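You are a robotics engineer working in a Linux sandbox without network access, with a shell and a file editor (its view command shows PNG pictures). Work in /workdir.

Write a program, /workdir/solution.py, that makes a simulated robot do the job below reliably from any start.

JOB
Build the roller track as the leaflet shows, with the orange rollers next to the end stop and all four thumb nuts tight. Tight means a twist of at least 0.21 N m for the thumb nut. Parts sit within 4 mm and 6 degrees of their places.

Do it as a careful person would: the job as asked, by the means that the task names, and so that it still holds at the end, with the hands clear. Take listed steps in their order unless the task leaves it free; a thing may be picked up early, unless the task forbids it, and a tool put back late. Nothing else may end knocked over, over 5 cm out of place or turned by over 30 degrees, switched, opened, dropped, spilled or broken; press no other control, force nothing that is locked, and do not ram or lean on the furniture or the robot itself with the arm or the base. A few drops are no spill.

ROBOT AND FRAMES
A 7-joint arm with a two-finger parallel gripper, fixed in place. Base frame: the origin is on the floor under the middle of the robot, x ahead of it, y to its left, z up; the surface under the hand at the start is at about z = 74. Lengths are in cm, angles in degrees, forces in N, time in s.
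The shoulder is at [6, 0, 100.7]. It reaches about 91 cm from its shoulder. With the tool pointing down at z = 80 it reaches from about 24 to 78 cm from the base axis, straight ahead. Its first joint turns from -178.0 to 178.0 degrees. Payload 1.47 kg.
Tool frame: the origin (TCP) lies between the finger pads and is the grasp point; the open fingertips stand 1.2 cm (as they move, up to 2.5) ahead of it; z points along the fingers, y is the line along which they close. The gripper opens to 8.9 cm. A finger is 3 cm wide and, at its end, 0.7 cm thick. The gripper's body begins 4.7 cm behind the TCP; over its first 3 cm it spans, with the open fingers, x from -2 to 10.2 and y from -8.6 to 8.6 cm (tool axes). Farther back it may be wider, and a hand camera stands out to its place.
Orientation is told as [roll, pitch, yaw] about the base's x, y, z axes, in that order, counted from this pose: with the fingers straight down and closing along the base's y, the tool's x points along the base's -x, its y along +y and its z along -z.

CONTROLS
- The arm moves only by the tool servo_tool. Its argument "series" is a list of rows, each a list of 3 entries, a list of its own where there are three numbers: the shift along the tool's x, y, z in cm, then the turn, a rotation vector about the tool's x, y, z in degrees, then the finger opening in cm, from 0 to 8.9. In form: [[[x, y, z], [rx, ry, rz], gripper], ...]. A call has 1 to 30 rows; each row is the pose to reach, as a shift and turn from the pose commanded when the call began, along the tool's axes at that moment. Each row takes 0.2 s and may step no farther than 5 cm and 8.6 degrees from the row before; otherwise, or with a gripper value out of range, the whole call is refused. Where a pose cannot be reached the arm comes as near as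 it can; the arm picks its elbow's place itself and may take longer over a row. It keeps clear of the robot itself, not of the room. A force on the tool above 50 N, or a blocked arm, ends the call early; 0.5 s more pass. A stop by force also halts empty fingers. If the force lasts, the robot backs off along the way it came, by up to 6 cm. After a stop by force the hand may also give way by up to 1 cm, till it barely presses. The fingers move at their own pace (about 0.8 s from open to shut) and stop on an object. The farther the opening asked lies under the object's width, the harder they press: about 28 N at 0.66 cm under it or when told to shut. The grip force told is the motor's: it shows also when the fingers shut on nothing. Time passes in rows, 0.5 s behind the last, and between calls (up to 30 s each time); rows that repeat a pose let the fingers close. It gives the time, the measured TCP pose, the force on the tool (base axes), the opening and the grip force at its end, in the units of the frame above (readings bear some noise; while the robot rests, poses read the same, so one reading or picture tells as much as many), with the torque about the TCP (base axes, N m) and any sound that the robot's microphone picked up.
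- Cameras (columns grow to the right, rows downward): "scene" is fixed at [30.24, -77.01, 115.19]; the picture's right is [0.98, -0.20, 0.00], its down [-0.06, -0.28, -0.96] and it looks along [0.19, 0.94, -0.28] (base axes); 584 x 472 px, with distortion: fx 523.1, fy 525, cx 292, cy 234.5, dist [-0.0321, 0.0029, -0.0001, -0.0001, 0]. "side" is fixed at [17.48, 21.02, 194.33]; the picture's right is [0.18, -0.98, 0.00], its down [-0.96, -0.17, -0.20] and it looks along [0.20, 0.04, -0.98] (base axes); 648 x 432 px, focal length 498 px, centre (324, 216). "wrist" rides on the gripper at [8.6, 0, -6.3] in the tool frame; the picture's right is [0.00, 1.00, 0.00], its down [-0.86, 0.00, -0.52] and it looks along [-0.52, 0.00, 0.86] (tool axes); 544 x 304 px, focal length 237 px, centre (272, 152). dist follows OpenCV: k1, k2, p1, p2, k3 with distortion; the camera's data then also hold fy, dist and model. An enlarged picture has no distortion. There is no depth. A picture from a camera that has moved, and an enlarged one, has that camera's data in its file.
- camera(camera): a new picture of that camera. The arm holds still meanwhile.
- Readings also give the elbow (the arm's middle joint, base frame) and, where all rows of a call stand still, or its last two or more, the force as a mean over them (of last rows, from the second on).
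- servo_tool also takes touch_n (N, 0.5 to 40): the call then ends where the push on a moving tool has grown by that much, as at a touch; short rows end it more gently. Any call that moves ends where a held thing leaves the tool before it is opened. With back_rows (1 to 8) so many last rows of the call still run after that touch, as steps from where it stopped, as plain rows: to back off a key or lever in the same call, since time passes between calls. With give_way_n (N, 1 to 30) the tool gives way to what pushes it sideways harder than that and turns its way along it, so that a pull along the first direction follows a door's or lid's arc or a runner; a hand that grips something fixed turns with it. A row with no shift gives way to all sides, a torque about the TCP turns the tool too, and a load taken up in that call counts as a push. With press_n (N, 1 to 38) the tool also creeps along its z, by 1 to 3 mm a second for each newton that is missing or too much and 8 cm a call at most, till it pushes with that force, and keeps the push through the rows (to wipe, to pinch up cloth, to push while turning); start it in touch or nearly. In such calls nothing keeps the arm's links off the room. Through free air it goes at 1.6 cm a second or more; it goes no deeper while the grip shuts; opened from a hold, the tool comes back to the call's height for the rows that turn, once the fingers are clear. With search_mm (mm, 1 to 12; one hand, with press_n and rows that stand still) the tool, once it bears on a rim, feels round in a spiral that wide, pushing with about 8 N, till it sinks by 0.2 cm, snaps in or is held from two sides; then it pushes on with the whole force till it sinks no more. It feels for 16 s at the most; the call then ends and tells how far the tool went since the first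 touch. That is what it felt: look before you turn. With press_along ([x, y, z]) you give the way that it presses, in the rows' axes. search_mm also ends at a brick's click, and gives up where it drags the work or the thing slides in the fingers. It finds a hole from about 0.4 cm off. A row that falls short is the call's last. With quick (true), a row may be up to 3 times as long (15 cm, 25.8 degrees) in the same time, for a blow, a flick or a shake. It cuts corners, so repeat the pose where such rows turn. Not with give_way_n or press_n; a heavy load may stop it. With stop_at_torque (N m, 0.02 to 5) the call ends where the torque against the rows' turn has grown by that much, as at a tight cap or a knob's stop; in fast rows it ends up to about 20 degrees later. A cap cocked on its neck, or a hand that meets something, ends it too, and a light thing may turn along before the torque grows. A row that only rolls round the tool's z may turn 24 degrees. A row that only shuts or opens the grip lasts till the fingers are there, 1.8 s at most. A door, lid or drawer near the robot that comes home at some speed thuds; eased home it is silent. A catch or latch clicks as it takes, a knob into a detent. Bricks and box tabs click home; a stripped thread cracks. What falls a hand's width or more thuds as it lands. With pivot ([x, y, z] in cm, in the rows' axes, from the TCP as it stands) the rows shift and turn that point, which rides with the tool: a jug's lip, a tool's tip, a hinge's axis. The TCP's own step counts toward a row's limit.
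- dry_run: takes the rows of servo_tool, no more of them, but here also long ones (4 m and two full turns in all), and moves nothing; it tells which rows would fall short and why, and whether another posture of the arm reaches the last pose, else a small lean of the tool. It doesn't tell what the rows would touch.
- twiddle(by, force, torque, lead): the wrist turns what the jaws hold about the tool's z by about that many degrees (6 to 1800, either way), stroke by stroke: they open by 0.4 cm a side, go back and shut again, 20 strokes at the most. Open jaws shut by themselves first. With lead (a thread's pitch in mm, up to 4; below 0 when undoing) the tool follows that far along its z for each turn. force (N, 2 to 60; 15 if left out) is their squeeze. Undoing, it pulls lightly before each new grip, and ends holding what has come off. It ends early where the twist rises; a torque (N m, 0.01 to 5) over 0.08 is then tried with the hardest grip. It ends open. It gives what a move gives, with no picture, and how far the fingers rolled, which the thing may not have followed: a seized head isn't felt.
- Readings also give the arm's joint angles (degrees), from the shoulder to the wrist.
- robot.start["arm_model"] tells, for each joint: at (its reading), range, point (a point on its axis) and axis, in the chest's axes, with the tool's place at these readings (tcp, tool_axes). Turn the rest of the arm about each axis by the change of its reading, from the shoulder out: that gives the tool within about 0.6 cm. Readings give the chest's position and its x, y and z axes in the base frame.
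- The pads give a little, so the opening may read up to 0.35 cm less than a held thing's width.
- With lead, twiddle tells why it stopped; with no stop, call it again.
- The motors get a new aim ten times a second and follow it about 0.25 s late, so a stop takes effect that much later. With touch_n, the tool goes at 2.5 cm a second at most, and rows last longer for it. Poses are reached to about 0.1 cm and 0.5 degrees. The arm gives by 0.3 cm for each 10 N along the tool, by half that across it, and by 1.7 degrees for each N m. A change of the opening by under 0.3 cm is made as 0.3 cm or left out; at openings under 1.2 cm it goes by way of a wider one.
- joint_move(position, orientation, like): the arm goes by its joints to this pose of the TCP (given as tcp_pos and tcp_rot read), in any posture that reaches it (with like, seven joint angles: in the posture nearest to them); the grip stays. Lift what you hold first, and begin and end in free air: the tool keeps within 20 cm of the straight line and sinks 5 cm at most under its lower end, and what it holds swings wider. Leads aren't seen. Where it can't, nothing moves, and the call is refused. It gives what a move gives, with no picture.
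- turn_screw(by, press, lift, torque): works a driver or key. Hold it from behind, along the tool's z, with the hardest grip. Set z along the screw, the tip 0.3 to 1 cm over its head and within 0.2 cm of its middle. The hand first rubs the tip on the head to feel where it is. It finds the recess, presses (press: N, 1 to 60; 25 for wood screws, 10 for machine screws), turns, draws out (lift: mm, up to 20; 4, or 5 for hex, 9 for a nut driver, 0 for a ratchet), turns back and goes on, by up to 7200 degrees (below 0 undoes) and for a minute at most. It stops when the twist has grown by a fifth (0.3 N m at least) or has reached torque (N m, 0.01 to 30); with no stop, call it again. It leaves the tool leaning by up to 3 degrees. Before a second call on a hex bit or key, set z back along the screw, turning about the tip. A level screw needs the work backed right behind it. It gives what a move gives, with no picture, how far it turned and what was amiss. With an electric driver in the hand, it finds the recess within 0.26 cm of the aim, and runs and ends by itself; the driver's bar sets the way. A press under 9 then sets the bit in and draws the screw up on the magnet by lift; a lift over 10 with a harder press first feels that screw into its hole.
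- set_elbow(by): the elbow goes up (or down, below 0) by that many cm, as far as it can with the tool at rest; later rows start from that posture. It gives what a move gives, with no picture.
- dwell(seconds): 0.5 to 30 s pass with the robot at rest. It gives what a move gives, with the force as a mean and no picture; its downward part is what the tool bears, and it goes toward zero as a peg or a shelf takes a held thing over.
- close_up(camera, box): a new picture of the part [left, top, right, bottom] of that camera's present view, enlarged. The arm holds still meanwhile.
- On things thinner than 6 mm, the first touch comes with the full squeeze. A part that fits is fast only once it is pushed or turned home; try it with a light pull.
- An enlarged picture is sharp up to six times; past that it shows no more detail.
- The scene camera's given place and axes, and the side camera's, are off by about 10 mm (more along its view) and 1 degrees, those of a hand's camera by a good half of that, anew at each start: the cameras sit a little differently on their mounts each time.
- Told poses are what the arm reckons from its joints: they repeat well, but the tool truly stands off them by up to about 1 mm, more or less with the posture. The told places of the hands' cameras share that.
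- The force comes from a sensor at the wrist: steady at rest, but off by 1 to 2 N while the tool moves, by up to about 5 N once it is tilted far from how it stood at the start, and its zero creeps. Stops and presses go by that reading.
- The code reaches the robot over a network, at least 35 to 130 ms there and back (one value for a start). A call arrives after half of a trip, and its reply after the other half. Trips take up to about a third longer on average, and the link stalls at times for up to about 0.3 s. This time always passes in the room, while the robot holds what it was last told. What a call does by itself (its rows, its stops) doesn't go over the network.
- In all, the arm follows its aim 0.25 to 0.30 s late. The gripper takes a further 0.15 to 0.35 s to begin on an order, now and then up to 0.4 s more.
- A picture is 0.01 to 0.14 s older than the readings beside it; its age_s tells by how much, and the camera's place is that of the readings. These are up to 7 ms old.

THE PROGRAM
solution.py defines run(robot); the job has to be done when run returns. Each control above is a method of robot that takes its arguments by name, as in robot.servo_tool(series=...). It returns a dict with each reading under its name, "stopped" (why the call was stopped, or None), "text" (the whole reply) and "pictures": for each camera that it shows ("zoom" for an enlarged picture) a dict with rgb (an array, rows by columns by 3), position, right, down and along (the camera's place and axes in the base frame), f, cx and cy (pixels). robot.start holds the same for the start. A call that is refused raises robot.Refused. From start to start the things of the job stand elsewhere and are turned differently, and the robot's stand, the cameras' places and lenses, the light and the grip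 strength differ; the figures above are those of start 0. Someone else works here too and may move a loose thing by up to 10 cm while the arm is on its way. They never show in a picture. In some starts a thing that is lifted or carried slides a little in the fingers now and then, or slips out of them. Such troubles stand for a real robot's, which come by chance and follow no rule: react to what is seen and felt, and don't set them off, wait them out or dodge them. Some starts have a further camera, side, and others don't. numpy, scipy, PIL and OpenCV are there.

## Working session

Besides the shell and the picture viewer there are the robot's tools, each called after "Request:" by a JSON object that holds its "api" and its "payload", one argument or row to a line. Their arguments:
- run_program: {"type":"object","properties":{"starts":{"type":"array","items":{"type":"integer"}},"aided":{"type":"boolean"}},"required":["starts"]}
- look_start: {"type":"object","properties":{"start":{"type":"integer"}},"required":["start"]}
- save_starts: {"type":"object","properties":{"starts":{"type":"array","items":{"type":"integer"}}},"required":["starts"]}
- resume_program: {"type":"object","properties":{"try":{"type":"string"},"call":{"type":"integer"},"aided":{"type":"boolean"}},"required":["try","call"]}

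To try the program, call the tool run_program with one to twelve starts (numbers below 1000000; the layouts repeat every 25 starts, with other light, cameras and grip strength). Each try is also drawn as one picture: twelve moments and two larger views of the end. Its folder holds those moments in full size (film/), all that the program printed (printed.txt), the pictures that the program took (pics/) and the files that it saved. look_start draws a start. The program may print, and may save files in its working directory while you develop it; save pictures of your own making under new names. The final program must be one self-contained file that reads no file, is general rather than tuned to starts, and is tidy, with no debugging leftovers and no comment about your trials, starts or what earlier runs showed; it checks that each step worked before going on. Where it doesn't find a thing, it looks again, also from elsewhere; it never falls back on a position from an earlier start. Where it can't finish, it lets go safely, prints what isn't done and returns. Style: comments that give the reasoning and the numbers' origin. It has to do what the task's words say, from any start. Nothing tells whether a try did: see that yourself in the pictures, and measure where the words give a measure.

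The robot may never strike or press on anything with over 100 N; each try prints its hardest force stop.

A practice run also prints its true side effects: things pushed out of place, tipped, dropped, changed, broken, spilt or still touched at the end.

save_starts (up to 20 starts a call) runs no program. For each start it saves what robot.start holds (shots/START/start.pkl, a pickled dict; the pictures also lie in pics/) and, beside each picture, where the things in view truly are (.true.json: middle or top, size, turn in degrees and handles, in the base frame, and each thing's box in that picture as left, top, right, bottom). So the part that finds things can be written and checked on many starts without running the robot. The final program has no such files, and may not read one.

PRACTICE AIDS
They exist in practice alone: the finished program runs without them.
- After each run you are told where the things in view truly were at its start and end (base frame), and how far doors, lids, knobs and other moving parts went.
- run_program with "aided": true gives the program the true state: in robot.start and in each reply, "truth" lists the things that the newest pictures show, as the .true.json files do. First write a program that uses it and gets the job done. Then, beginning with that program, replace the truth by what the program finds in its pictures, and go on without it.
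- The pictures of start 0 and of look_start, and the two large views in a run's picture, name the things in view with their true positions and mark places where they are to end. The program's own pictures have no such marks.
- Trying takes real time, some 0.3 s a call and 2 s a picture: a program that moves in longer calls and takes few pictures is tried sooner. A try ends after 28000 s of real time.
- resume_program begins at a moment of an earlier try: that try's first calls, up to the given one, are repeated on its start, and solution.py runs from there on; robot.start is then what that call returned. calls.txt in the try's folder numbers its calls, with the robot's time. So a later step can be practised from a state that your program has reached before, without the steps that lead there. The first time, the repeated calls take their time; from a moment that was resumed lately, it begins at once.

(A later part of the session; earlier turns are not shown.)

```bash
cd /workdir; cat src/e_bench.py src/f_plan.py
```

```text
# ---------------------------------------------------------------- knowing the bench

# For each part: length, width and bore of the patch of colour that it shows from above.
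PATCHES = {'rail': (33, 2.0, 0), 'bar': (33, 2.2, 0), 'end stop': (12, 1.6, 0),
           'steel roller': (14.5, 2.7, 0), 'orange roller': (14.5, 2.7, 0),
           'sleeve': (2.0, 2.0, 0.3), 'nut': (3.0, 3.0, 0.3)}
# A ring that slips from the fingers may topple: by what angle, and the patch that it then shows.
TOPPLED = {'sleeve': [(90, (3.0, 2.0, 0))],
           'nut': [(180, (3.0, 3.0, 0.8)), (90, (1.2, 2.9, 0)), (-90, (1.2, 2.9, 0))]}
BENCH_TOP = box(-60, 60, -27.5, 30, -4, -PLATE_THICKNESS)  # around the plate, as far as parts may lie
LEAFLET_BOX = frame(axes=LEAN) @ frame((0, 8.5, 16)), np.array([22.5, 10, 16])  # with its prop and a margin
PLATE_BOXES = [box(-17, 17, -10, 10, -PLATE_THICKNESS, 0),
               *[box(x - 0.4, x + 0.4, y - 0.4, y + 0.4, 0, STUD_HEIGHT) for x, y in STUDS],
               *[box(13.5, 16.5, 4.0 * side, 6.7 * side, 0, 2.6) for side in (-1, 1)]]  # the stop's brackets
TRAY = box(-6.7, 6.7, -2.7, 2.7, -ROLLER_RADIUS - TRAY_THICKNESS, -ROLLER_RADIUS)  # under each roller


class Bench:
    """Where the plate and the parts are."""

    def __init__(self, arm):
        self.arm = arm
        self.level = 74.0  # as told; the calibration measures it
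        self.plate = None
        self.site = None  # the plate's first pose: the bench is counted from there
        self.leaflet = None
        self.seats = []
        self.parts = []
        self.grooves = []  # the places of the rollers' tray
        self.last_seen = {}  # for each kind of part, where one went missing

    def local(self, points):
        return apply(inv(self.site), points)

    def loose(self, name):
        return [part for part in self.parts if part.name == name and not part.fitted]

    def missing(self, *names):
        """How many parts (of these kinds) are not accounted for."""
        return sum(COUNTS[name] - sum(part.name == name for part in self.parts) for name in names or COUNTS)

    def forget(self, part):
        self.parts.remove(part)
        self.last_seen[part.name] = part.place

    def obstacles(self, without=None):
        tray = [piece for groove in self.grooves for piece in placed(groove, [TRAY])]
        return (placed(self.site, [BENCH_TOP]) + placed(self.leaflet, [LEAFLET_BOX]) + placed(self.plate, PLATE_BOXES)
                + tray + [piece for part in self.parts if part is not without for piece in part.boxes()])

    def free_places(self, part):
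        """Where a part can be laid down with room around it, those in easiest reach first."""
        if part.name in ROLLERS:  # anywhere but in the tray it would roll off
            poses, room = self.grooves, 0.5
            things = [piece for other in self.parts for piece in other.boxes()]
        else:
            poses = [self.site @ frame((x, y, -PLATE_THICKNESS), rot(Z * turn)) @ part.posture
                     for x in range(-42, 43, 3) for y in range(-23, 2, 3)
                     for turn in range(0, 180 if part.upright else 360, 90)]
            poses = [pose for pose in poses if self.local(apply(pose, skin(part.boxes(np.eye(4)), 99)))[:, 1].min() > -25]
            things, room = self.obstacles()[1:], 2.5
        poses = sorted(poses, key=lambda pose: abs(norm((pose[:3, 3] - self.arm.shoulder)[:2]) - 50))
        return [pose for pose in poses if clearances(skin(part.boxes(pose), 1.5), things, room).min() >= room]

    def locate_plate(self):
        arm = self.arm
        arm.opening = 0.8  # nearly shut, the fingers hide least
        arm.move(shifted(arm.aim, Z * max(2, self.level + 42 - arm.aim[2, 3])))
        for k, heading in enumerate((10, -30, 50, -70, 90, 30, -10, -50, 70)):
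            target = np.r_[(arm.shoulder + 52 * rot(Z * heading)[:, 0])[:2], self.level]
            (arm.move if k else arm.unwind)(arm.facing(target, 52))
            plate = find_plate(arm.overview(), self.level)
            if plate is not None:
                return self.calibrate(frame([*plate[:2, 3], self.level + PLATE_THICKNESS],
                                            rot(Z * bearing(plate[:3, 0]))))
        raise Trouble('the base plate is not to be seen')

    def calibrate(self, plate):
        """The plate is seen from eight sides; only the true mount makes all views agree."""
        arm, views, sightings = self.arm, [], []
        for along, distance, swing, pitch in ((-14, 36, 0, 25), (4, 34, 100, 28), (-4, 27, 70, 0),
                                              (-10, 26, 0, 0), (10, 26, 0, 0), (4, 27, -70, 0),
                                              (-4, 34, -100, 28), (14, 36, 0, 25)):
            arm.move(arm.facing(apply(plate, along * X), distance, swing, pitch))
            pair = [arm.close_up(placed(plate, [box(0, x, -11, 11, 0, 3)])) for x in (-18, 18)]
            seen, quality = match_plate(pair, plate)
            if quality > 0.45:
                views += pair
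                sightings.append((pair[0].told, inv(pair[0].pose) @ seen))
        if len(sightings) < 5:
            raise Trouble('the base plate was not seen well enough')
        self.plate, arm.mount, miss = calibrate(views, *reconcile(sightings, plate))
        self.level = self.plate[2, 3] - PLATE_THICKNESS
        if miss > 0.06:  # twice what a good calibration leaves
            raise Trouble('the views of the base plate disagree')
        self.site, self.seats = self.plate, leaflet_steps(self.plate)

    def locate_leaflet(self, views):
        pose, axes = self.site @ frame((0, 19, -PLATE_THICKNESS)), self.site[:3, :3]
        pose = search(LEAFLET, pose, views, (14, 8, 0, 0, 0, 16), axes, step=0.4)
        pose, quality = refine(LEAFLET, pose, views, (1, 1, 0, 0, 0, 1))
        if quality < 0.3:
            raise Trouble('the leaflet is not to be seen')
        self.leaflet = pose

    def see_track(self, views, screens=(), anywhere=False):
        """The plate's pose, measured with all that is fitted to it, and how far that puts the
        studs from where they were (inf if the views don't show the track)."""
        track, pose = Shape(PLATE.half, (0, 0, 0)), self.plate
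        track.include(PLATE, np.eye(4))
        for part in self.parts:
            if part.fitted:
                track.include(part.shape, inv(self.plate) @ part.pose)
        if anywhere:
            pose = search(track, pose, views, (12, 12, 0, 0, 0, 30), screens=screens, step=0.6)
        pose = search(track, pose, views, (0.75, 0.75, 0, 0, 0, 1.5), screens=screens, step=0.15)
        pose, quality = refine(track, pose, views, (1, 1, 0, 0, 0, 1), screens=screens)
        moved = norm(apply(pose - self.plate, [(x, y, 0) for x, y in STUDS]), axis=1).max()
        return pose, moved if quality > 0.4 else np.inf

    def move_track(self, pose):
        for thing in self.seats + [part for part in self.parts if part.fitted]:
            thing.pose = pose @ inv(self.plate) @ thing.pose
        self.plate = pose

    def recognise(self, views):
        """Brings the loose parts up to date: those in sight are checked, missing ones sought."""
        for part in [part for part in self.parts if not part.fitted]:
            if self.in_sight(part, views, self.obstacles(part)) and self.measure(part, views)[1] < part.shape.enough:
                self.forget(part)
        corners = apply(self.site, skin([BENCH_TOP], 999))
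        plan = Map(views, corners.min(0), corners.max(0))
        for name in filter(self.missing, SHAPES):
            found = [(colour + self.examine(part, views), part) for colour, part in self.candidates(name, plan)]
            for merit, part in sorted(found, key=lambda entry: -entry[0]):
                if merit > 1.05 and self.missing(name) and self.vacant(part):  # true parts reach 1.2
                    self.parts.append(part)
        for part in self.loose('steel roller') + self.loose('orange roller'):
            if (len(self.grooves) < len(SLOTS) and abs(self.local(part.place)[2] - ROLLER_RADIUS) < 0.4
                    and all(gap(part.pose, groove)[0] > 2 for groove in self.grooves)):
                self.grooves.append(part.pose)

    def bases(self, name, place):
        """How high over the bench a loose part may rest there.  Rollers come in a tray."""
        if (abs(apply(inv(self.plate), [*place, 0])[:2]) < PLATE.half[:2]).all():
            return [PLATE_THICKNESS]
        if name not in ROLLERS:
            return [0]
        in_tray = len(self.grooves) < len(SLOTS) or any(norm(place - groove[:2, 3]) < 2 for groove in self.grooves)
        return [TRAY_THICKNESS] if in_tray else [0, TRAY_THICKNESS]

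    def candidates(self, name, plan):
        """The patches that have a part's colour and size: how well (0 to 1), and the part there."""
        for angle, patch in [(0, PATCHES[name]), *TOPPLED.get(name, ())]:
            posture = Part(name, frame(axes=rot(Y * angle))).posture
            outline = TRAY_THICKNESS + ROLLER_RADIUS if name in ROLLERS else posture[2, 3] * (1 if angle % 180 else 2)
            for place, heading, colour in plan.peaks(plan.of(name, self.level + outline), *patch, COUNTS[name] + 6):
                for base in self.bases(name, place):
                    yield colour, Part(name, frame([*place, self.level + base], rot(Z * heading)) @ posture)

    def examine(self, part, views):
        """Fits a candidate's edges.  Tells the share that was found, or 0 if it can't be the part."""
        if not self.vacant(part):
            return 0
        spans = (0.6, 0.6, 0, 0, 0, 0 if part.round else 15) if part.name in RINGS else (1.5, 0.9, 0, 0, 0, 3)
        part.pose = search(part.shape, part.pose, views, spans, rot(Z * (bearing(part.pose[:3, 1]) - 90)), step=0.15)
        part.pose, quality = self.measure(part, views)
        return quality * (quality > part.shape.enough and self.in_sight(part, views))

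    def recognise_fallen(self, name, place, views):
        """Seeks a long part that has come down on other things within 12 of a place.  The first
        view, from above, shows where it may lie; the others add its height and its slope."""
        shape, guesses, least, best = Part(name, None).shape, [], 0.55, None
        for heading, across in itertools.product(range(0, 180, 10), range(-12, 13, 3)):
            pose = frame(place, rot(Z * heading)) @ frame(across * Y)
            pose = search(shape, pose, views[:1], (12, 1.5, 0, 0, 0, 5), pose[:3, :3], step=0.25)
            guesses.append(refine(shape, pose, views[:1], (1, 1, 1, 0, 3, 2), pose[:3, :3]))
        for pose, _ in sorted(guesses, key=lambda guess: -guess[1])[:25]:
            axes, sight = pose[:3, :3], unit(views[0].eye - pose[:3, 3])
            pose = search(shape, pose, views, (0.5, 0.25, 3.5, 0, 20, 2), np.c_[axes[:, :2], sight], step=0.25)
            pose, quality = refine(shape, pose, views, (1, 1, 1, 2 * (name not in ROLLERS), 2, 2), axes, self.obstacles()[1:])
            if quality > least and self.vacant(Part(name, pose)):
                least, best = quality, Part(name, pose, askew=True)
        if best is not None:
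            self.parts.append(best)

    def in_sight(self, part, views, screens=()):
        """Whether both ends of a part show; else nothing tells where it lies along its length."""
        ends = apply(part.pose, part.shape.half * np.array([[1, 0, 1], [-1, 0, 1]]))
        return np.any([view.shows(ends, screens) for view in views], axis=0).all()

    def vacant(self, part):
        """Whether a part can lie there: on the bench, and not inside something known."""
        x, y, _ = self.local(part.place)
        things = self.obstacles(part)[1:]
        return abs(x) < 60 and -27.5 < y < 30 and clearances(part.place[None], things).min() > 0.5

    def measure(self, part, views):
        leeway = (1, 1, 0, 0, 0, 0 if part.round else 2)
        return refine(part.shape, part.pose, views, leeway, screens=self.obstacles(part)[1:])


# ---------------------------------------------------------------- choosing a grasp

PINCH = 0.9  # held no deeper than this, a rail or bar can rock between the fingertips
# For each part: its width between the pads; how far over its middle the fingers' depth is
# counted from; the depths to try, best first; and how far from its middle it may be held.
GRIPS = {'rail': (2.0, RAIL_HEIGHT / 2, (2.4, PINCH), 4), 'bar': (2.2, BAR_HEIGHT / 2, (1.35, PINCH), 4),
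         'end stop': (1.6, STOP_HEIGHT / 2, (1.9,), 2),
         'steel roller': (2.7, 0, (0.85, 0.6, 0.4), 6), 'orange roller': (2.7, 0, (0.85, 0.6, 0.4), 6),
         'sleeve': (2.0, SLEEVE_HEIGHT / 2, (2.0,), 0), 'nut': (2.9, NUT_HEIGHT / 2, (1.3,), 0)}
LONG = ('rail', 'bar')  # these go onto two studs at once
THREAD_LENGTH, THREAD_PLAY = 1.75, 0.21  # a stud's threaded end, and the play of a hole on it
FREE_TILT = 2.0  # what the play on the plain shank allows a rail
NUT_OPENING = 3.8
QUARTER_TURN = (54, -36)  # the hand's pitch before and after; at -39 the camera meets the bench
TIP_GAP = 0.2  # between the bench and fingertips that go as deep as they can


class Seat:
    """A place for a part, and how far above it the part is clear of everything."""

    def __init__(self, name, pose, rise):
        self.name, self.pose, self.rise = name, pose, rise
        self.part = None
        self.twist = 0.0  # what a nut in it has been seen to bear


class Grasp:
    """`hold` is the part's pose in the tool frame; `start` and `end` are its poses when it is
    taken and let go, as the hand sees them (a round part looks the same from many sides)."""

    def __init__(self, part, seat, hold, start, end, opening):
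        self.part, self.seat, self.hold, self.start, self.end = part, seat, hold, start, end
        self.opening, self.width = opening, GRIPS[part.name][0]
        self.taken = None  # the tool's pose at the grip
        self.bias, self.quality = np.eye(4), 0.8  # of the camera's first sight of it in the fingers


def holds(name):
    """The ways to hold a part, plainest first: (cost, hold, depth).  A pitch keeps the pads flat on it."""
    width, anchor, depths, farthest = GRIPS[name]
    ways = []
    for pitch, offset, depth in itertools.product(range(-40, 41, 5), range(-farthest, farthest + 1, 2), depths):
        axes = tool_axes(0, pitch)
        past = (depth - 1.6 * abs(axes[2, 0])) / -axes[2, 2]  # the pad's lower corner is at that depth
        tool = frame([offset, 0, anchor] - (fingertip(width) - past) * axes[:, 2], axes)
        if past > -0.3 + 0.6 * (name not in ROLLERS):
            ways.append((abs(pitch) / 20 + abs(offset) / 3 + 0.7 * depths.index(depth), inv(tool), depth))
    return sorted(ways, key=lambda way: way[0])


def toppled_holds(part):
    """The same for a toppled ring, which is only carried: from straight above."""
    tcp = Z * (TIP_GAP + fingertip(GRIPS[part.name][0]))
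    return [(0, inv(frame(tcp, tool_axes(heading))) @ part.posture, 0) for heading in (0, 180)]


def likenesses(name, pose):
    """The poses in which a part would look just the same, and how awkward each is."""
    turns = range(0, 360, 15) if name in RINGS else (0, 180)
    rolls = sorted(range(-30, 31, 5), key=abs) if name in ROLLERS else (0,)
    return [(abs(roll) / 15, pose @ frame(axes=rot(Z * turn) @ rot(X * roll))) for roll in rolls for turn in turns]


def hand_skin(opening):
    return np.vstack([skin(finger_boxes(opening), 0.8), HAND_SKIN])


class Planner:
    def __init__(self, arm, bench):
        self.arm, self.bench = arm, bench
        self.shunned = []  # tool poses at which something went wrong

    def rocked(self, name, pose, hold, tilt, play):
        """The tool pose with the hand tipped about a rail's or bar's length.  The part tips
        along as far as its play on the studs allows; for the rest it rocks in the fingers."""
        half, along = SHAPES[name].half[2], self.bench.plate[:3, 0]
        engaged = np.clip(self.bench.plate[2, 3] + STUD_HEIGHT - pose[2, 3] + half, 0, 2 * half)
        allowed = min(tilt, np.degrees(np.arctan2(play, engaged)))
        part = turned(pose, along * allowed, pose[:3, 3] + Z * (engaged / 2 - half))
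        return turned(part @ inv(hold), along * (tilt - allowed), apply(part, Z * (half - PINCH / 2)))

    def tool_for(self, name, pose, hold):
        """The tool pose that has a part at this pose, and the tilt that this takes where the
        far studs lie beyond the upright hand's reach."""
        if name not in LONG:
            return pose @ inv(hold), 0
        for tilt in np.arange(0, 25, 0.25):
            tool = self.rocked(name, pose, hold, tilt, THREAD_PLAY)
            if self.arm.spare(tool) > LEAST_SPARE + np.clip((tilt - FREE_TILT) / 3, 0, 1):  # rocking takes some room
                break
        return tool, tilt

    def strain(self, tools, hand, obstacles):
        """How awkward it is to be at these poses; inf if the arm can't or the hand would touch."""
        if min(map(self.arm.spare, tools)) < LEAST_SPARE or not self.arm.reaches(tools[0], LEAST_SPARE):
            return np.inf
        room = np.ones(len(obstacles))
        for tool in tools:
            room = np.minimum(room, clearances(apply(tool, hand), obstacles))
            if room.min() < 0.12:
                return np.inf
        return (4 * (np.maximum(0.6 - room, 0) ** 2).sum() + (self.arm.swing(tools[0]) / 130) ** 4
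                + max(0, 1 - self.arm.spare(tools[0]))
                + sum(1.5 for pose in self.shunned if np.less(gap(pose, tools[0]), (6, 20)).all()))

    def blindness(self, tool, name, pose, obstacles):
        """The share of a part's top that is hidden from the camera just before and after the grip."""
        eye = apply(tool @ frame(-4 * Z), self.arm.tool_to_camera[:3, 3])
        marks = apply(pose, Z * SHAPES[name].half[2] + 0.7 * np.array([X, -X, Y, -Y]))
        return hidden(marks, eye, obstacles).mean()

    def stance(self, seat, hold, opening, obstacles, most_tilt, limit):
        """The cheapest way to have the hand at a seat, back out and lift: (cost, part's pose)."""
        hand, best = hand_skin(opening), None
        ways = likenesses(seat.name, seat.pose)
        for cost, alike in sorted(ways, key=lambda way: way[0] + abs(self.arm.swing(way[1] @ inv(hold))) / 1000):
            if cost >= limit:
                break
            tools, tilts = zip(*[self.tool_for(seat.name if most_tilt else None, shifted(alike, Z * up), hold)
                                 for up in (0, 1.2, seat.rise + 0.7)])
            if tilts[-1] <= most_tilt:
                backs = [tools[0] @ frame(-back * Z) for back in (1.2, 4)]
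                if most_tilt:  # once it is off a fitted part, the hand may draw in
                    backs[1] = self.arm.within(backs[1])
                cost += min(tilts[-1], 4) / 2 + self.strain([*tools, *backs], hand, obstacles)
                if cost < limit:
                    cost += 4 * self.blindness(tools[0], seat.name, alike, obstacles)
                if cost < limit:
                    limit, best = cost, alike
        return (np.inf, None) if best is None else (limit, best)

    def grasp(self, part, seat, on_track=True, limit=10.0):
        """The best grasp for bringing the part to the seat, or None."""
        obstacles, width, best = self.bench.obstacles(part), GRIPS[part.name][0], None
        for cost, hold, depth in holds(part.name) if part.upright else toppled_holds(part):
            if cost >= limit:
                break
            most_tilt = on_track * (20 if depth == PINCH else FREE_TILT)
            placing, end = self.stance(seat, hold, width + 0.6, obstacles, most_tilt, limit - cost)
            for extra, opening in ((0, width + 1.2), (0.4, width + 0.6)) if end is not None else ():
                total = cost + placing + extra
                taking, start = self.stance(Seat(part.name, part.pose, 3.3), hold, opening, obstacles, 0, limit - total)
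                if start is not None:
                    limit = total + taking
                    best = Grasp(part, seat, hold, start, end, opening)
        return best

    def quarter_turn(self, part, pose):
        """The best grasp for turning a ring that lies like this a quarter turn towards upright,
        on the spot and about the line between the pads; or None."""
        obstacles, width, best, limit = self.bench.obstacles(part), GRIPS[part.name][0], None, 8.0
        hand, shut = hand_skin(width + 1.2), hand_skin(width)
        for _, start in likenesses(part.name, pose):
            before, after = (tool_axes(bearing(start[:3, 1]) - 90, pitch) for pitch in QUARTER_TURN)
            turn = after @ before.T
            axes = turn @ start[:3, :3]
            if abs(start[2, 1]) > 0.1 or (part.name == 'nut' and axes[2, 2] < start[2, 2]):
                continue
            # The TCP's place follows from the fingertips just clearing the bench both times.  Ending
            # 0.5 high lets the pads reach that much further, across the ring's middle.
            heights = abs(np.array([start[2, :3], axes[2]])) @ part.shape.half + [0, 0.5]
            end = frame(start[:3, 3] + Z * (heights[1] - heights[0]), axes)
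            rises = TIP_GAP - heights - [(shut @ tool[2]).min() for tool in (before, after)]
            hold = inv(frame(start[:3, 3] + np.linalg.solve([Z, turn[2], before[:, 1]], [*rises, 0]), before)) @ start
            cost = sum(self.strain([tool, tool @ frame(-4 * Z)], hand, obstacles)
                       for tool in (start @ inv(hold), end @ inv(hold)))
            if cost < limit:
                limit, best = cost, Grasp(part, Seat(part.name, end, 2.0), hold, start, end, width + 1.2)
        return best

    def errand(self, part):
        """A grasp that leaves a part nearer, clear of its neighbours or nearer to upright."""
        grasp = None if part.upright else self.quarter_turn(part, part.pose)
        places = (pose for pose in self.bench.free_places(part) if part.upright or self.quarter_turn(part, pose))
        grasps = (self.grasp(part, Seat(part.name, pose, 2.0), on_track=False, limit=14) for pose in places)
        return grasp or next(filter(None, itertools.islice(grasps, 6)), None)

    def stroke(self, seat):
        """Tool poses 4 degrees apart that turn a seated nut clockwise by up to 152 degrees.
        At a far stud the hand leans, so it has to swing about the stud, not its own axis."""
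        obstacles, hand = self.bench.obstacles(seat.part), hand_skin(NUT_OPENING)
        away = self.arm.outward(seat.pose[:3, 3])
        for halves, (_, hold, _) in itertools.product(((76, 60, 44), (28, 16)), holds('nut')):
            for half, middle in itertools.product(halves, (0, 20, -20, 40, -40)):
                tools = [frame(seat.pose[:3, 3], rot(Z * (away + middle - turn))) @ inv(hold)
                         for turn in range(-half, half + 1, 4)]
                if all(self.strain([tool, shifted(tool, Z), shifted(tool, Z) @ frame(-3 * Z)], hand, obstacles) < 2.5
                       for tool in tools[::-2]):
                    return tools
        raise Trouble('there is no room to turn the nut')


def leaflet_steps(plate):
    """The seats in the leaflet's order; of each kind the far ones come first."""
    def seat(name, x, y, height, rise=None, turn=0):
        half = SHAPES[name].half[2]
        return Seat(name, plate @ frame((x, y, height), rot(Z * turn)), rise or STUD_HEIGHT - height + half)

    sleeves, bars = RAIL_HEIGHT + SLEEVE_HEIGHT / 2, RAIL_HEIGHT + SLEEVE_HEIGHT + BAR_HEIGHT / 2
    return [*[seat('rail', 0, y, RAIL_HEIGHT / 2) for y in (STUD_Y, -STUD_Y)],
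            *[seat('steel roller' if k < 4 else 'orange roller', x, 0, ROLLER_AXIS_HEIGHT,
                   RAIL_HEIGHT - ROLLER_AXIS_HEIGHT + ROLLER_RADIUS, 90) for k, x in enumerate(SLOTS)],
            seat('end stop', STUD_X, 0, STOP_HEIGHT / 2, 2.6, 90),
            *[seat('sleeve', x, y, sleeves) for x, y in STUDS],
            *[seat('bar', 0, y, bars) for y in (STUD_Y, -STUD_Y)],
            *[seat('nut', x, y, bars + (BAR_HEIGHT + NUT_HEIGHT) / 2) for x, y in STUDS]]
```

```bash
cd /workdir; cat src/g_job.py src/z_main.py
```

```text
# ---------------------------------------------------------------- the job

THREAD_PITCH = 0.125  # M8
NUT_START = 0.7  # a nut slips on to this height over its seat; there its thread takes
TIGHT = 0.21  # as asked
SURELY_TIGHT = TIGHT + 0.08  # the readings scatter by 0.02 and their zero drifts by 0.04
PULL_TO = 0.36  # aimed at; by the grip's strength, the pads slip on the nut at 0.3 to 0.6


class Job:
    def __init__(self, robot):
        self.arm = Arm(robot)
        self.bench = Bench(self.arm)
        self.planner = Planner(self.arm, self.bench)
        self.held = None  # the grasp in force
        self.troubles = (Trouble, robot.Refused)

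    # -------- getting about

    def load(self):
        return self.held.part.boxes(self.arm.pose @ self.held.hold) if self.held else []

    def aloft(self, pose):
        """The way from a pose to where the hand and its load clear the studs and the leaflet."""
        points = skin(finger_boxes(2) + HAND + (self.held.part.boxes(self.held.hold) if self.held else []), 99)
        rise = max(0, self.bench.plate[2, 3] + STUD_HEIGHT + 1.6 * (not self.held) + 0.7 - apply(pose, points)[:, 2].min())
        way = [pose] + [self.arm.within(shifted(pose, Z * lift)) for lift in (min(rise, 4), rise)]
        way.append(shifted(way[-1], -self.bench.site[:3, 1] * max(0, self.bench.local(way[-1][:3, 3])[1] - 2)))
        return way

    def travel(self, goal):
        self.arm.raise_elbow()
        way = self.aloft(self.arm.aim)[1:] + self.aloft(goal)[::-1]
        self.arm.move(*way, step=2.5 if self.held else 3.5)

    def park(self):
        self.travel(self.arm.facing(self.bench.site[:3, 3], 50))

    def look(self, target, distance, across=None):
        """Pictures from above.  The fingers hide the picture's lower middle, so a long thing
        is best seen lying across it."""
        arm = self.arm
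        arm.raise_elbow()
        if arm.twist > 70:
            self.park()
            arm.unwind(arm.aim)
        swing = 0 if across is None else (bearing(across) - arm.outward(target)) % 180 - 90
        self.travel(arm.facing(target, distance, swing))
        return arm.overview(2)

    def survey(self):
        """Looks over the whole bench; the near row is there because the fingers hide the front."""
        views, site = [], self.bench.site
        self.arm.opening = 0.8
        for x, y in ((36, 4), (0, 4), (-36, 4), (-32, -17), (0, -19), (32, -17)):
            views += self.look(apply(site, [x, y, 0]), 44, site[:3, 0])
        self.bench.locate_leaflet(views)
        self.bench.recognise(views)
        for name, place in list(self.bench.last_seen.items()):
            if self.bench.missing(name) and name not in RINGS:
                self.seek_fallen(name, np.r_[place[:2], self.bench.level + 3.5])  # midway up the track

    def seek_fallen(self, name, place):
        arm, views, reach = self.arm, [], 10 + SHAPES[name].half[0]
        for swing, pitch in ((0, 31), (70, 5), (-70, 5)):
            self.travel(arm.facing(place, 15 + reach, swing, pitch))
            views.append(arm.close_up([(frame(place), np.array([reach, reach, 0]))]))
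        self.bench.recognise_fallen(name, place, views)

    def follow_track(self):
        """The plate lies loose on the bench, so its place is made sure of before the hand goes
        down to it.  A near view scatters by 0.2; a move is measured from above.  Tells the move."""
        arm, bench, before = self.arm, self.bench, self.bench.plate
        if bench.see_track(arm.overview(), self.load())[1] > 0.25:
            views = self.look(before[:3, 3], 40, before[:3, 0])
            pose, moved = bench.see_track(views, self.load(), anywhere=True)
            if moved == np.inf:
                raise Trouble('the track is not where it was')
            if moved > 0.2:
                bench.move_track(pose)
        return bench.plate @ inv(before)

    # -------- taking a part

    def find(self, name):
        """The nearest loose part of a kind, sought afresh from close by, and the views of it."""
        bench = self.bench
        for _ in range(3):
            if not bench.loose(name):
                break
            known = min(bench.loose(name), key=lambda part: norm(part.place - self.arm.shoulder))
            self.arm.opening = GRIPS[name][0] + 1.2
            views = self.look(known.place, 22 + 0.8 * known.shape.half[0], None if name in RINGS else known.pose[:3, 0])
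            if not known.askew:
                bench.forget(known)
            bench.recognise(views)
            for part in bench.loose(name):
                if norm(part.place - known.place) < 1.5:
                    return part, views
            if bench.missing():
                break
        raise Trouble(f'the {name} is not where it was')

    def pick(self, grasp, views):
        arm, bench, part = self.arm, self.bench, grasp.part
        arm.opening = grasp.opening
        self.travel(grasp.start @ inv(grasp.hold) @ frame(-4 * Z))
        view = arm.close_up(part.boxes())
        pose, quality = bench.measure(part, [view])
        if quality < 0.45 or gap(pose, part.pose)[0] > 0.4:
            raise Trouble(f'the {part.name} is no longer where it was')
        likeness = inv(part.pose) @ grasp.start
        part.pose = bench.measure(part, [view] + views)[0]
        grasp.start = part.pose @ likeness
        tool = grasp.taken = grasp.start @ inv(grasp.hold)
        arm.move(tool @ frame(-3.5 * Z))
        arm.move(tool, step=0.4, touch_n=5)
        arm.grip(0)
        self.held, part.askew = grasp, False
        self.confirm_grip()
        # The camera judges changes of the hold better than the hold itself, unless that is far off.
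        seen, quality = self.sight_in_hand()
        along = (inv(grasp.hold) @ seen)[0, 3]
        if abs(along) > 0.25 and quality > 0.7:
            grasp.hold = grasp.hold @ frame(along * X)
        if gap(seen, grasp.hold)[0] < 0.35 and quality > 0.45:
            grasp.bias, grasp.quality = inv(seen) @ grasp.hold, quality

    def gripping(self, width):
        return width - 0.45 < self.arm.width < width + 0.35  # the pads give by up to 0.35

    def confirm_grip(self):
        if not self.gripping(self.held.width):
            raise Trouble(f'the {self.held.part.name} is not in the fingers')

    def sight_in_hand(self):
        """The part's pose in the fingers.  It may slide and turn in the pads' plane, most readily
        downwards.  Left out is what the camera can't tell: a plain part's place along its length
        with no end in sight, and a roller's tilt."""
        arm, grasp, name = self.arm, self.held, self.held.part.name
        view, shape = arm.close_up(self.load()), SHAPES[name]
        pose = view.tool @ grasp.hold @ inv(grasp.bias)
        axes, tilts = pose[:3, :3], name not in ROLLERS
        along = name != 'bar' if tilts else view.shows(apply(pose, [[7.6, 0, 1.2]]))[0]
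        leeway, best = ((0.3 if tilts else 0.1) * along, 0.1, 0.3, 0.5 * tilts, 2 * tilts, 0.5), (pose, -1)
        for k, spans in enumerate(([0] * 6, (0, 0, 1.2, 0, 0, 0), (1.5 * along, 0, 1.2, 0, 8 * tilts, 0))):
            if k < 2 or best[1] < 0.75 * grasp.quality:
                fit = refine(shape, search(shape, pose, [view], spans, axes), [view], leeway, axes)
                best = fit if fit[1] > best[1] + 0.08 else best
        return inv(view.tool) @ best[0], best[1]

    def inspect(self):
        """Brings the hold up to date, in case the part has slid."""
        self.confirm_grip()
        grasp = self.held
        seen, quality = self.sight_in_hand()
        if quality < 0.5 * grasp.quality:
            raise Trouble(f'the {grasp.part.name} has shifted in the fingers')
        distance, angle = gap(seen @ grasp.bias, grasp.hold)
        if distance > 0.08 or angle > 1.5:  # less is the noise of measuring
            grasp.hold = seen @ grasp.bias

    # -------- putting it in

    def tool_over(self, height):
        grasp = self.held
        name = grasp.part.name if grasp.seat in self.bench.seats else None  # only studs let it rock
        return self.planner.tool_for(name, shifted(grasp.end, Z * height), grasp.hold)

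    def height(self):
        """How far the held part is over its seat."""
        return (self.arm.pose @ self.held.hold - self.held.end)[2, 3]

    def hover(self, seat):
        self.travel(self.tool_over(seat.rise + 0.7)[0])
        self.held.end = self.follow_track() @ self.held.end
        if gap(self.arm.aim, self.tool_over(seat.rise + 0.7)[0])[0] > 1:
            self.travel(self.tool_over(seat.rise + 0.7)[0])
        self.inspect()
        self.arm.move(self.tool_over(seat.rise + 0.5)[0])

    def descend(self, lowest, aside=0.0):
        """Down the planned line, until the part touches something."""
        heights = [*np.arange(self.height() - 0.1, lowest, -0.2), lowest, lowest]
        self.arm.follow([shifted(self.tool_over(height)[0], aside) for height in heights], touch_n=5)
        self.confirm_grip()

    def lower(self, seat, lowest):
        """Down to a height over the seat; where the part catches, the hand feels its way on."""
        arm, aside = self.arm, np.zeros(3)
        while True:
            before = self.height()
            self.descend(lowest - 0.4, aside)
            caught = self.height()
            if caught > lowest + 0.2:
                arm.feel(7)
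            if seat.name not in ROLLERS:  # a roller that tips as one end catches would seem to have slid
                self.inspect()
            if self.height() > max(lowest + 0.45, caught - 0.3):
                arm.feel(9, search_mm=4)
            elif self.height() < lowest + 0.45:
                return
            aside = (arm.pose - self.tool_over(self.height())[0])[:3, 3] * [1, 1, 0]
            if self.height() > before - 0.2 or norm(aside) > 0.7:  # more than slips and errors explain
                raise Trouble(f'the {seat.name} does not go in')

    def hook(self, seat, tilt):
        """A tipped part goes onto the studs' threads until it wedges.  Tipping the hand further
        rocks it upright between the fingertips, and friction keeps it so as the hand comes back."""
        grasp, hold, shank = self.held, self.held.hold, seat.rise - THREAD_LENGTH
        self.lower(seat, seat.rise - min(THREAD_PLAY / np.radians(tilt), THREAD_LENGTH) - 0.1)
        for _ in range(2):
            pose = shifted(grasp.end, Z * self.height())
            engaged = min(seat.rise - self.height(), 2 * grasp.part.shape.half[2])
            further = tilt + np.degrees(THREAD_PLAY / engaged) + 1.5  # 1.5 of it springs back
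            for way in ((further, THREAD_PLAY), (tilt, 0)):
                tool = self.planner.rocked(seat.name, pose, hold, *way)
                self.arm.follow(self.arm.path([tool], 0.4) + [tool] * 2)
            grasp.hold = inv(tool) @ pose
            self.descend(shank - 1.0)
            if self.height() < shank - 0.6:
                break

    def insert(self, seat):
        self.hover(seat)
        tilt = self.tool_over(seat.rise - 1)[1]
        if tilt > FREE_TILT + 1:
            self.hook(seat, tilt)
        self.lower(seat, NUT_START * (seat.name == 'nut'))
        self.enter(seat, self.held.part)
        self.release()

    def enter(self, seat, part):
        """Notes that the part is in the seat."""
        seat.part, part.fitted = part, True
        part.pose = shifted(seat.pose, Z * NUT_START * (seat.name == 'nut'))

    def release(self):
        width, self.held = self.held.width, None
        self.arm.let_go(width + 0.6)

    def set_down(self, tool):
        """Lays the held part down by touch, with the hand at about this pose."""
        arm, grasp = self.arm, self.held
        self.travel(shifted(tool, 2.5 * Z))
        arm.follow([shifted(tool, Z * height) for height in np.arange(2.3, -0.7, -0.2)], touch_n=4)
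        grasp.part.pose = arm.pose @ grasp.hold
        self.release()

    def check(self, seat):
        """Measures a fitted part, from afar too if the nearest view leaves doubt.  One that has
        caught on something stands at least 1.2 too high."""
        part = seat.part
        for distance in (0, 22 + 0.8 * part.shape.half[0], 35):
            views = self.look(part.place, distance, part.pose[:3, 0]) if distance else [self.arm.close_up(part.boxes())]
            screens, axes, along = self.bench.obstacles(part)[1:], part.pose[:3, :3], part.name not in LONG
            pose = search(part.shape, part.pose, views, (0.3 * along, 0.3, 0, 0, 0, 0), axes, screens, 0.1)
            pose, quality = refine(part.shape, pose, views, (0.3 * along, 0.3, 0.5, 0, 0, 0.5), axes, screens)
            error = (inv(part.pose) @ pose)[:3, 3]
            if quality > 0.5 and norm(error[:2]) < 0.4 and abs(error[2]) < 0.6:
                return pose
        self.bench.forget(part)
        seat.part = None
        raise Trouble(f'the {seat.name} is not in its place')

    def fit(self, seat):
        """Fits a part.  One that can't be gripped as its seat needs is first laid better."""
        for _ in range(6):  # a nut on its head may need two moves and two quarter turns
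            part, views = self.find(seat.name)
            grasp = self.planner.grasp(part, seat) if part.upright else None
            grasp = grasp or self.planner.errand(part)
            if grasp is None:
                break
            self.pick(grasp, views)
            if grasp.seat is seat:
                self.insert(seat)
                return self.check(seat)
            self.set_down(grasp.end @ inv(grasp.hold))
        raise Trouble(f'the {seat.name} cannot be gripped as its place needs')

    # -------- the nuts

    def take_hold(self, tools, height):
        """Swings the open hand through these poses and grips the nut.  Gives the force and
        the moment before the grip, which are the sensor's zero in this posture."""
        arm = self.arm
        arm.move(*[shifted(tool, Z * height) for tool in tools])
        zero = arm.force, arm.moment
        arm.grip(0)
        if not self.gripping(GRIPS['nut'][0]):
            raise Trouble('the fingers missed the nut')
        return zero

    def approach(self, seat):
        """Brings the open hand over a nut on its stud.  Gives the stroke and the nut's height."""
        self.arm.opening = NUT_OPENING
        self.travel(shifted(self.planner.stroke(seat)[0], Z) @ frame(-3 * Z))
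        self.follow_track()
        height = (self.check(seat) - seat.pose)[2, 3]
        stroke = self.planner.stroke(seat)
        over = shifted(stroke[0], Z) @ frame(-3 * Z)
        if gap(self.arm.aim, over)[0] > 1:  # it took a second look from elsewhere
            self.travel(over)
        return stroke, max(height, 0)

    def run_down(self, seat):
        """Turns the nut down stroke by stroke until it meets the bar."""
        arm = self.arm
        stroke, height = self.approach(seat)
        sweep, back = 4 * (len(stroke) - 1), stroke[:1]
        for _ in range(int((height / THREAD_PITCH + 2) * 360 / sweep)):  # two turns to spare
            self.take_hold(back, height)
            heights = np.maximum(height - THREAD_PITCH / 90 * np.arange(len(stroke)), 0)
            stopped = arm.follow([shifted(tool, Z * up) for tool, up in zip(stroke, heights)][2::2], stop_at_torque=0.2)
            arm.grip(NUT_OPENING)
            reached = int(np.argmin([gap(arm.pose, tool)[1] for tool in stroke]))
            height, back = heights[reached], stroke[reached:0:-6] + stroke[:1]
            seat.part.pose = shifted(seat.pose, Z * height)
            if stopped and height < 0.15:
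                return arm.let_go(NUT_OPENING)
        raise Trouble('the nut does not come down onto the bar')

    def pull_tight(self, seat, least):
        """Turns the nut on in small steps until it bears the twist at rest.  (Moving, it shows
        more than it keeps.)  The pads hold best on its flats, which come by every 45 degrees."""
        arm = self.arm
        stroke, height = self.approach(seat)
        if height > 0.15:
            raise Trouble('the nut stands off the bar')
        force, moment = self.take_hold(stroke[:1], 0)
        seat.twist = 0
        for tool in stroke[1:]:
            arm.follow([tool] * 4)
            lever = (arm.pose - seat.pose)[:3, 3] / 100  # from the stud to the TCP, in m
            seat.twist = max(seat.twist, (arm.moment - moment + np.cross(lever, arm.force - force))[2])
            if seat.twist > PULL_TO:
                break
        arm.let_go(NUT_OPENING)
        if seat.twist < least:
            raise Trouble(f'the nut bears only {seat.twist:.2f} N m')

    # -------- the whole

    def at_seat(self, margin):
        """Whether the held part is in its seat on the track, or at most this far from clear of it."""
        grasp = self.held
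        return (grasp.seat in self.bench.seats
                and gap(self.arm.pose @ grasp.hold, grasp.end)[0] < grasp.seat.rise + margin)

    def withdraw(self):
        """Draws the held part out of its seat.  Tells whether it came."""
        while self.at_seat(1) and self.height() < self.held.seat.rise:
            before = self.height()
            self.arm.follow([self.tool_over(before + 0.3 * k)[0] for k in range(1, 9)], give_way_n=4)
            self.arm.aim = self.arm.pose
            if self.height() < before + 0.5:
                return False
        return self.gripping(self.held.width)

    def empty_hand(self):
        """Lays a held part back.  One that stays behind at its seat may be in all the same."""
        arm, grasp = self.arm, self.held
        if grasp is not None and self.gripping(grasp.width) and self.withdraw():
            return self.set_down(grasp.taken)
        left_at_seat, self.held = grasp is not None and self.at_seat(2), None
        if left_at_seat:
            self.enter(grasp.seat, grasp.part)
        elif grasp is not None:
            grasp.part.pose = arm.pose @ grasp.hold
            self.bench.forget(grasp.part)
        arm.let_go(max(arm.opening, arm.width + 0.6))
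        if left_at_seat:
            with suppress(Trouble):
                self.check(grasp.seat)

    def complete(self, seat):
        if seat.part is None:
            self.fit(seat)
        if seat.name == 'nut':
            self.run_down(seat)
            self.pull_tight(seat, TIGHT)

    def persist(self, step, *arguments):
        """Tries a step up to six times; from the third time on, with the hand set differently."""
        self.planner.shunned = []
        for attempt in range(6):
            try:
                if attempt:
                    self.empty_hand()
                    if self.bench.leaflet is not None and self.bench.missing():
                        self.survey()
                return step(*arguments)
            except self.troubles as trouble:
                print(f'Trouble: {trouble}')
                self.planner.shunned += [self.arm.aim] * (attempt > 0)
        raise Trouble('six tries at one step have failed')

    def build(self):
        self.persist(self.bench.locate_plate)
        self.persist(self.survey)
        for seat in self.bench.seats:
            self.persist(self.complete, seat)
        for seat in self.bench.seats[-4:]:  # a bar settles as its second nut is done up
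            self.persist(self.pull_tight, seat, SURELY_TIGHT)
        self.persist(self.park)

    def abandon(self):
        """Leaves the hand empty and clear of the work, as far as the arm can still do that."""
        with suppress(*self.troubles):
            self.empty_hand()
        with suppress(*self.troubles):
            if self.held is not None:  # it can't be laid back: down onto whatever is under it
                arm = self.arm
                arm.follow(arm.path([shifted(arm.aim, Z * (self.bench.level - arm.aim[2, 3]))], 0.3), touch_n=4)
                self.release()
            if self.bench.site is not None:
                self.park()

    def undone(self):
        seats = self.bench.seats or leaflet_steps(np.eye(4))
        return [f'fit {seat.name}' if seat.part is None else 'tighten nut' for seat in seats
                if seat.part is None or (seat.name == 'nut' and seat.twist < SURELY_TIGHT)]

    def run(self):
        try:
            self.build()
        except Trouble as trouble:
            print(f'Stopped: {trouble}')
            self.abandon()
        if self.undone():
            print('Not done: ' + ', '.join(self.undone()))
        else:
            print('The track is built; its nuts bear ' + ', '.join(f'{seat.twist:.2f}' for seat in self.bench.seats[-4:]) + ' N m.')


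def run(robot):
    Job(robot).run()
```

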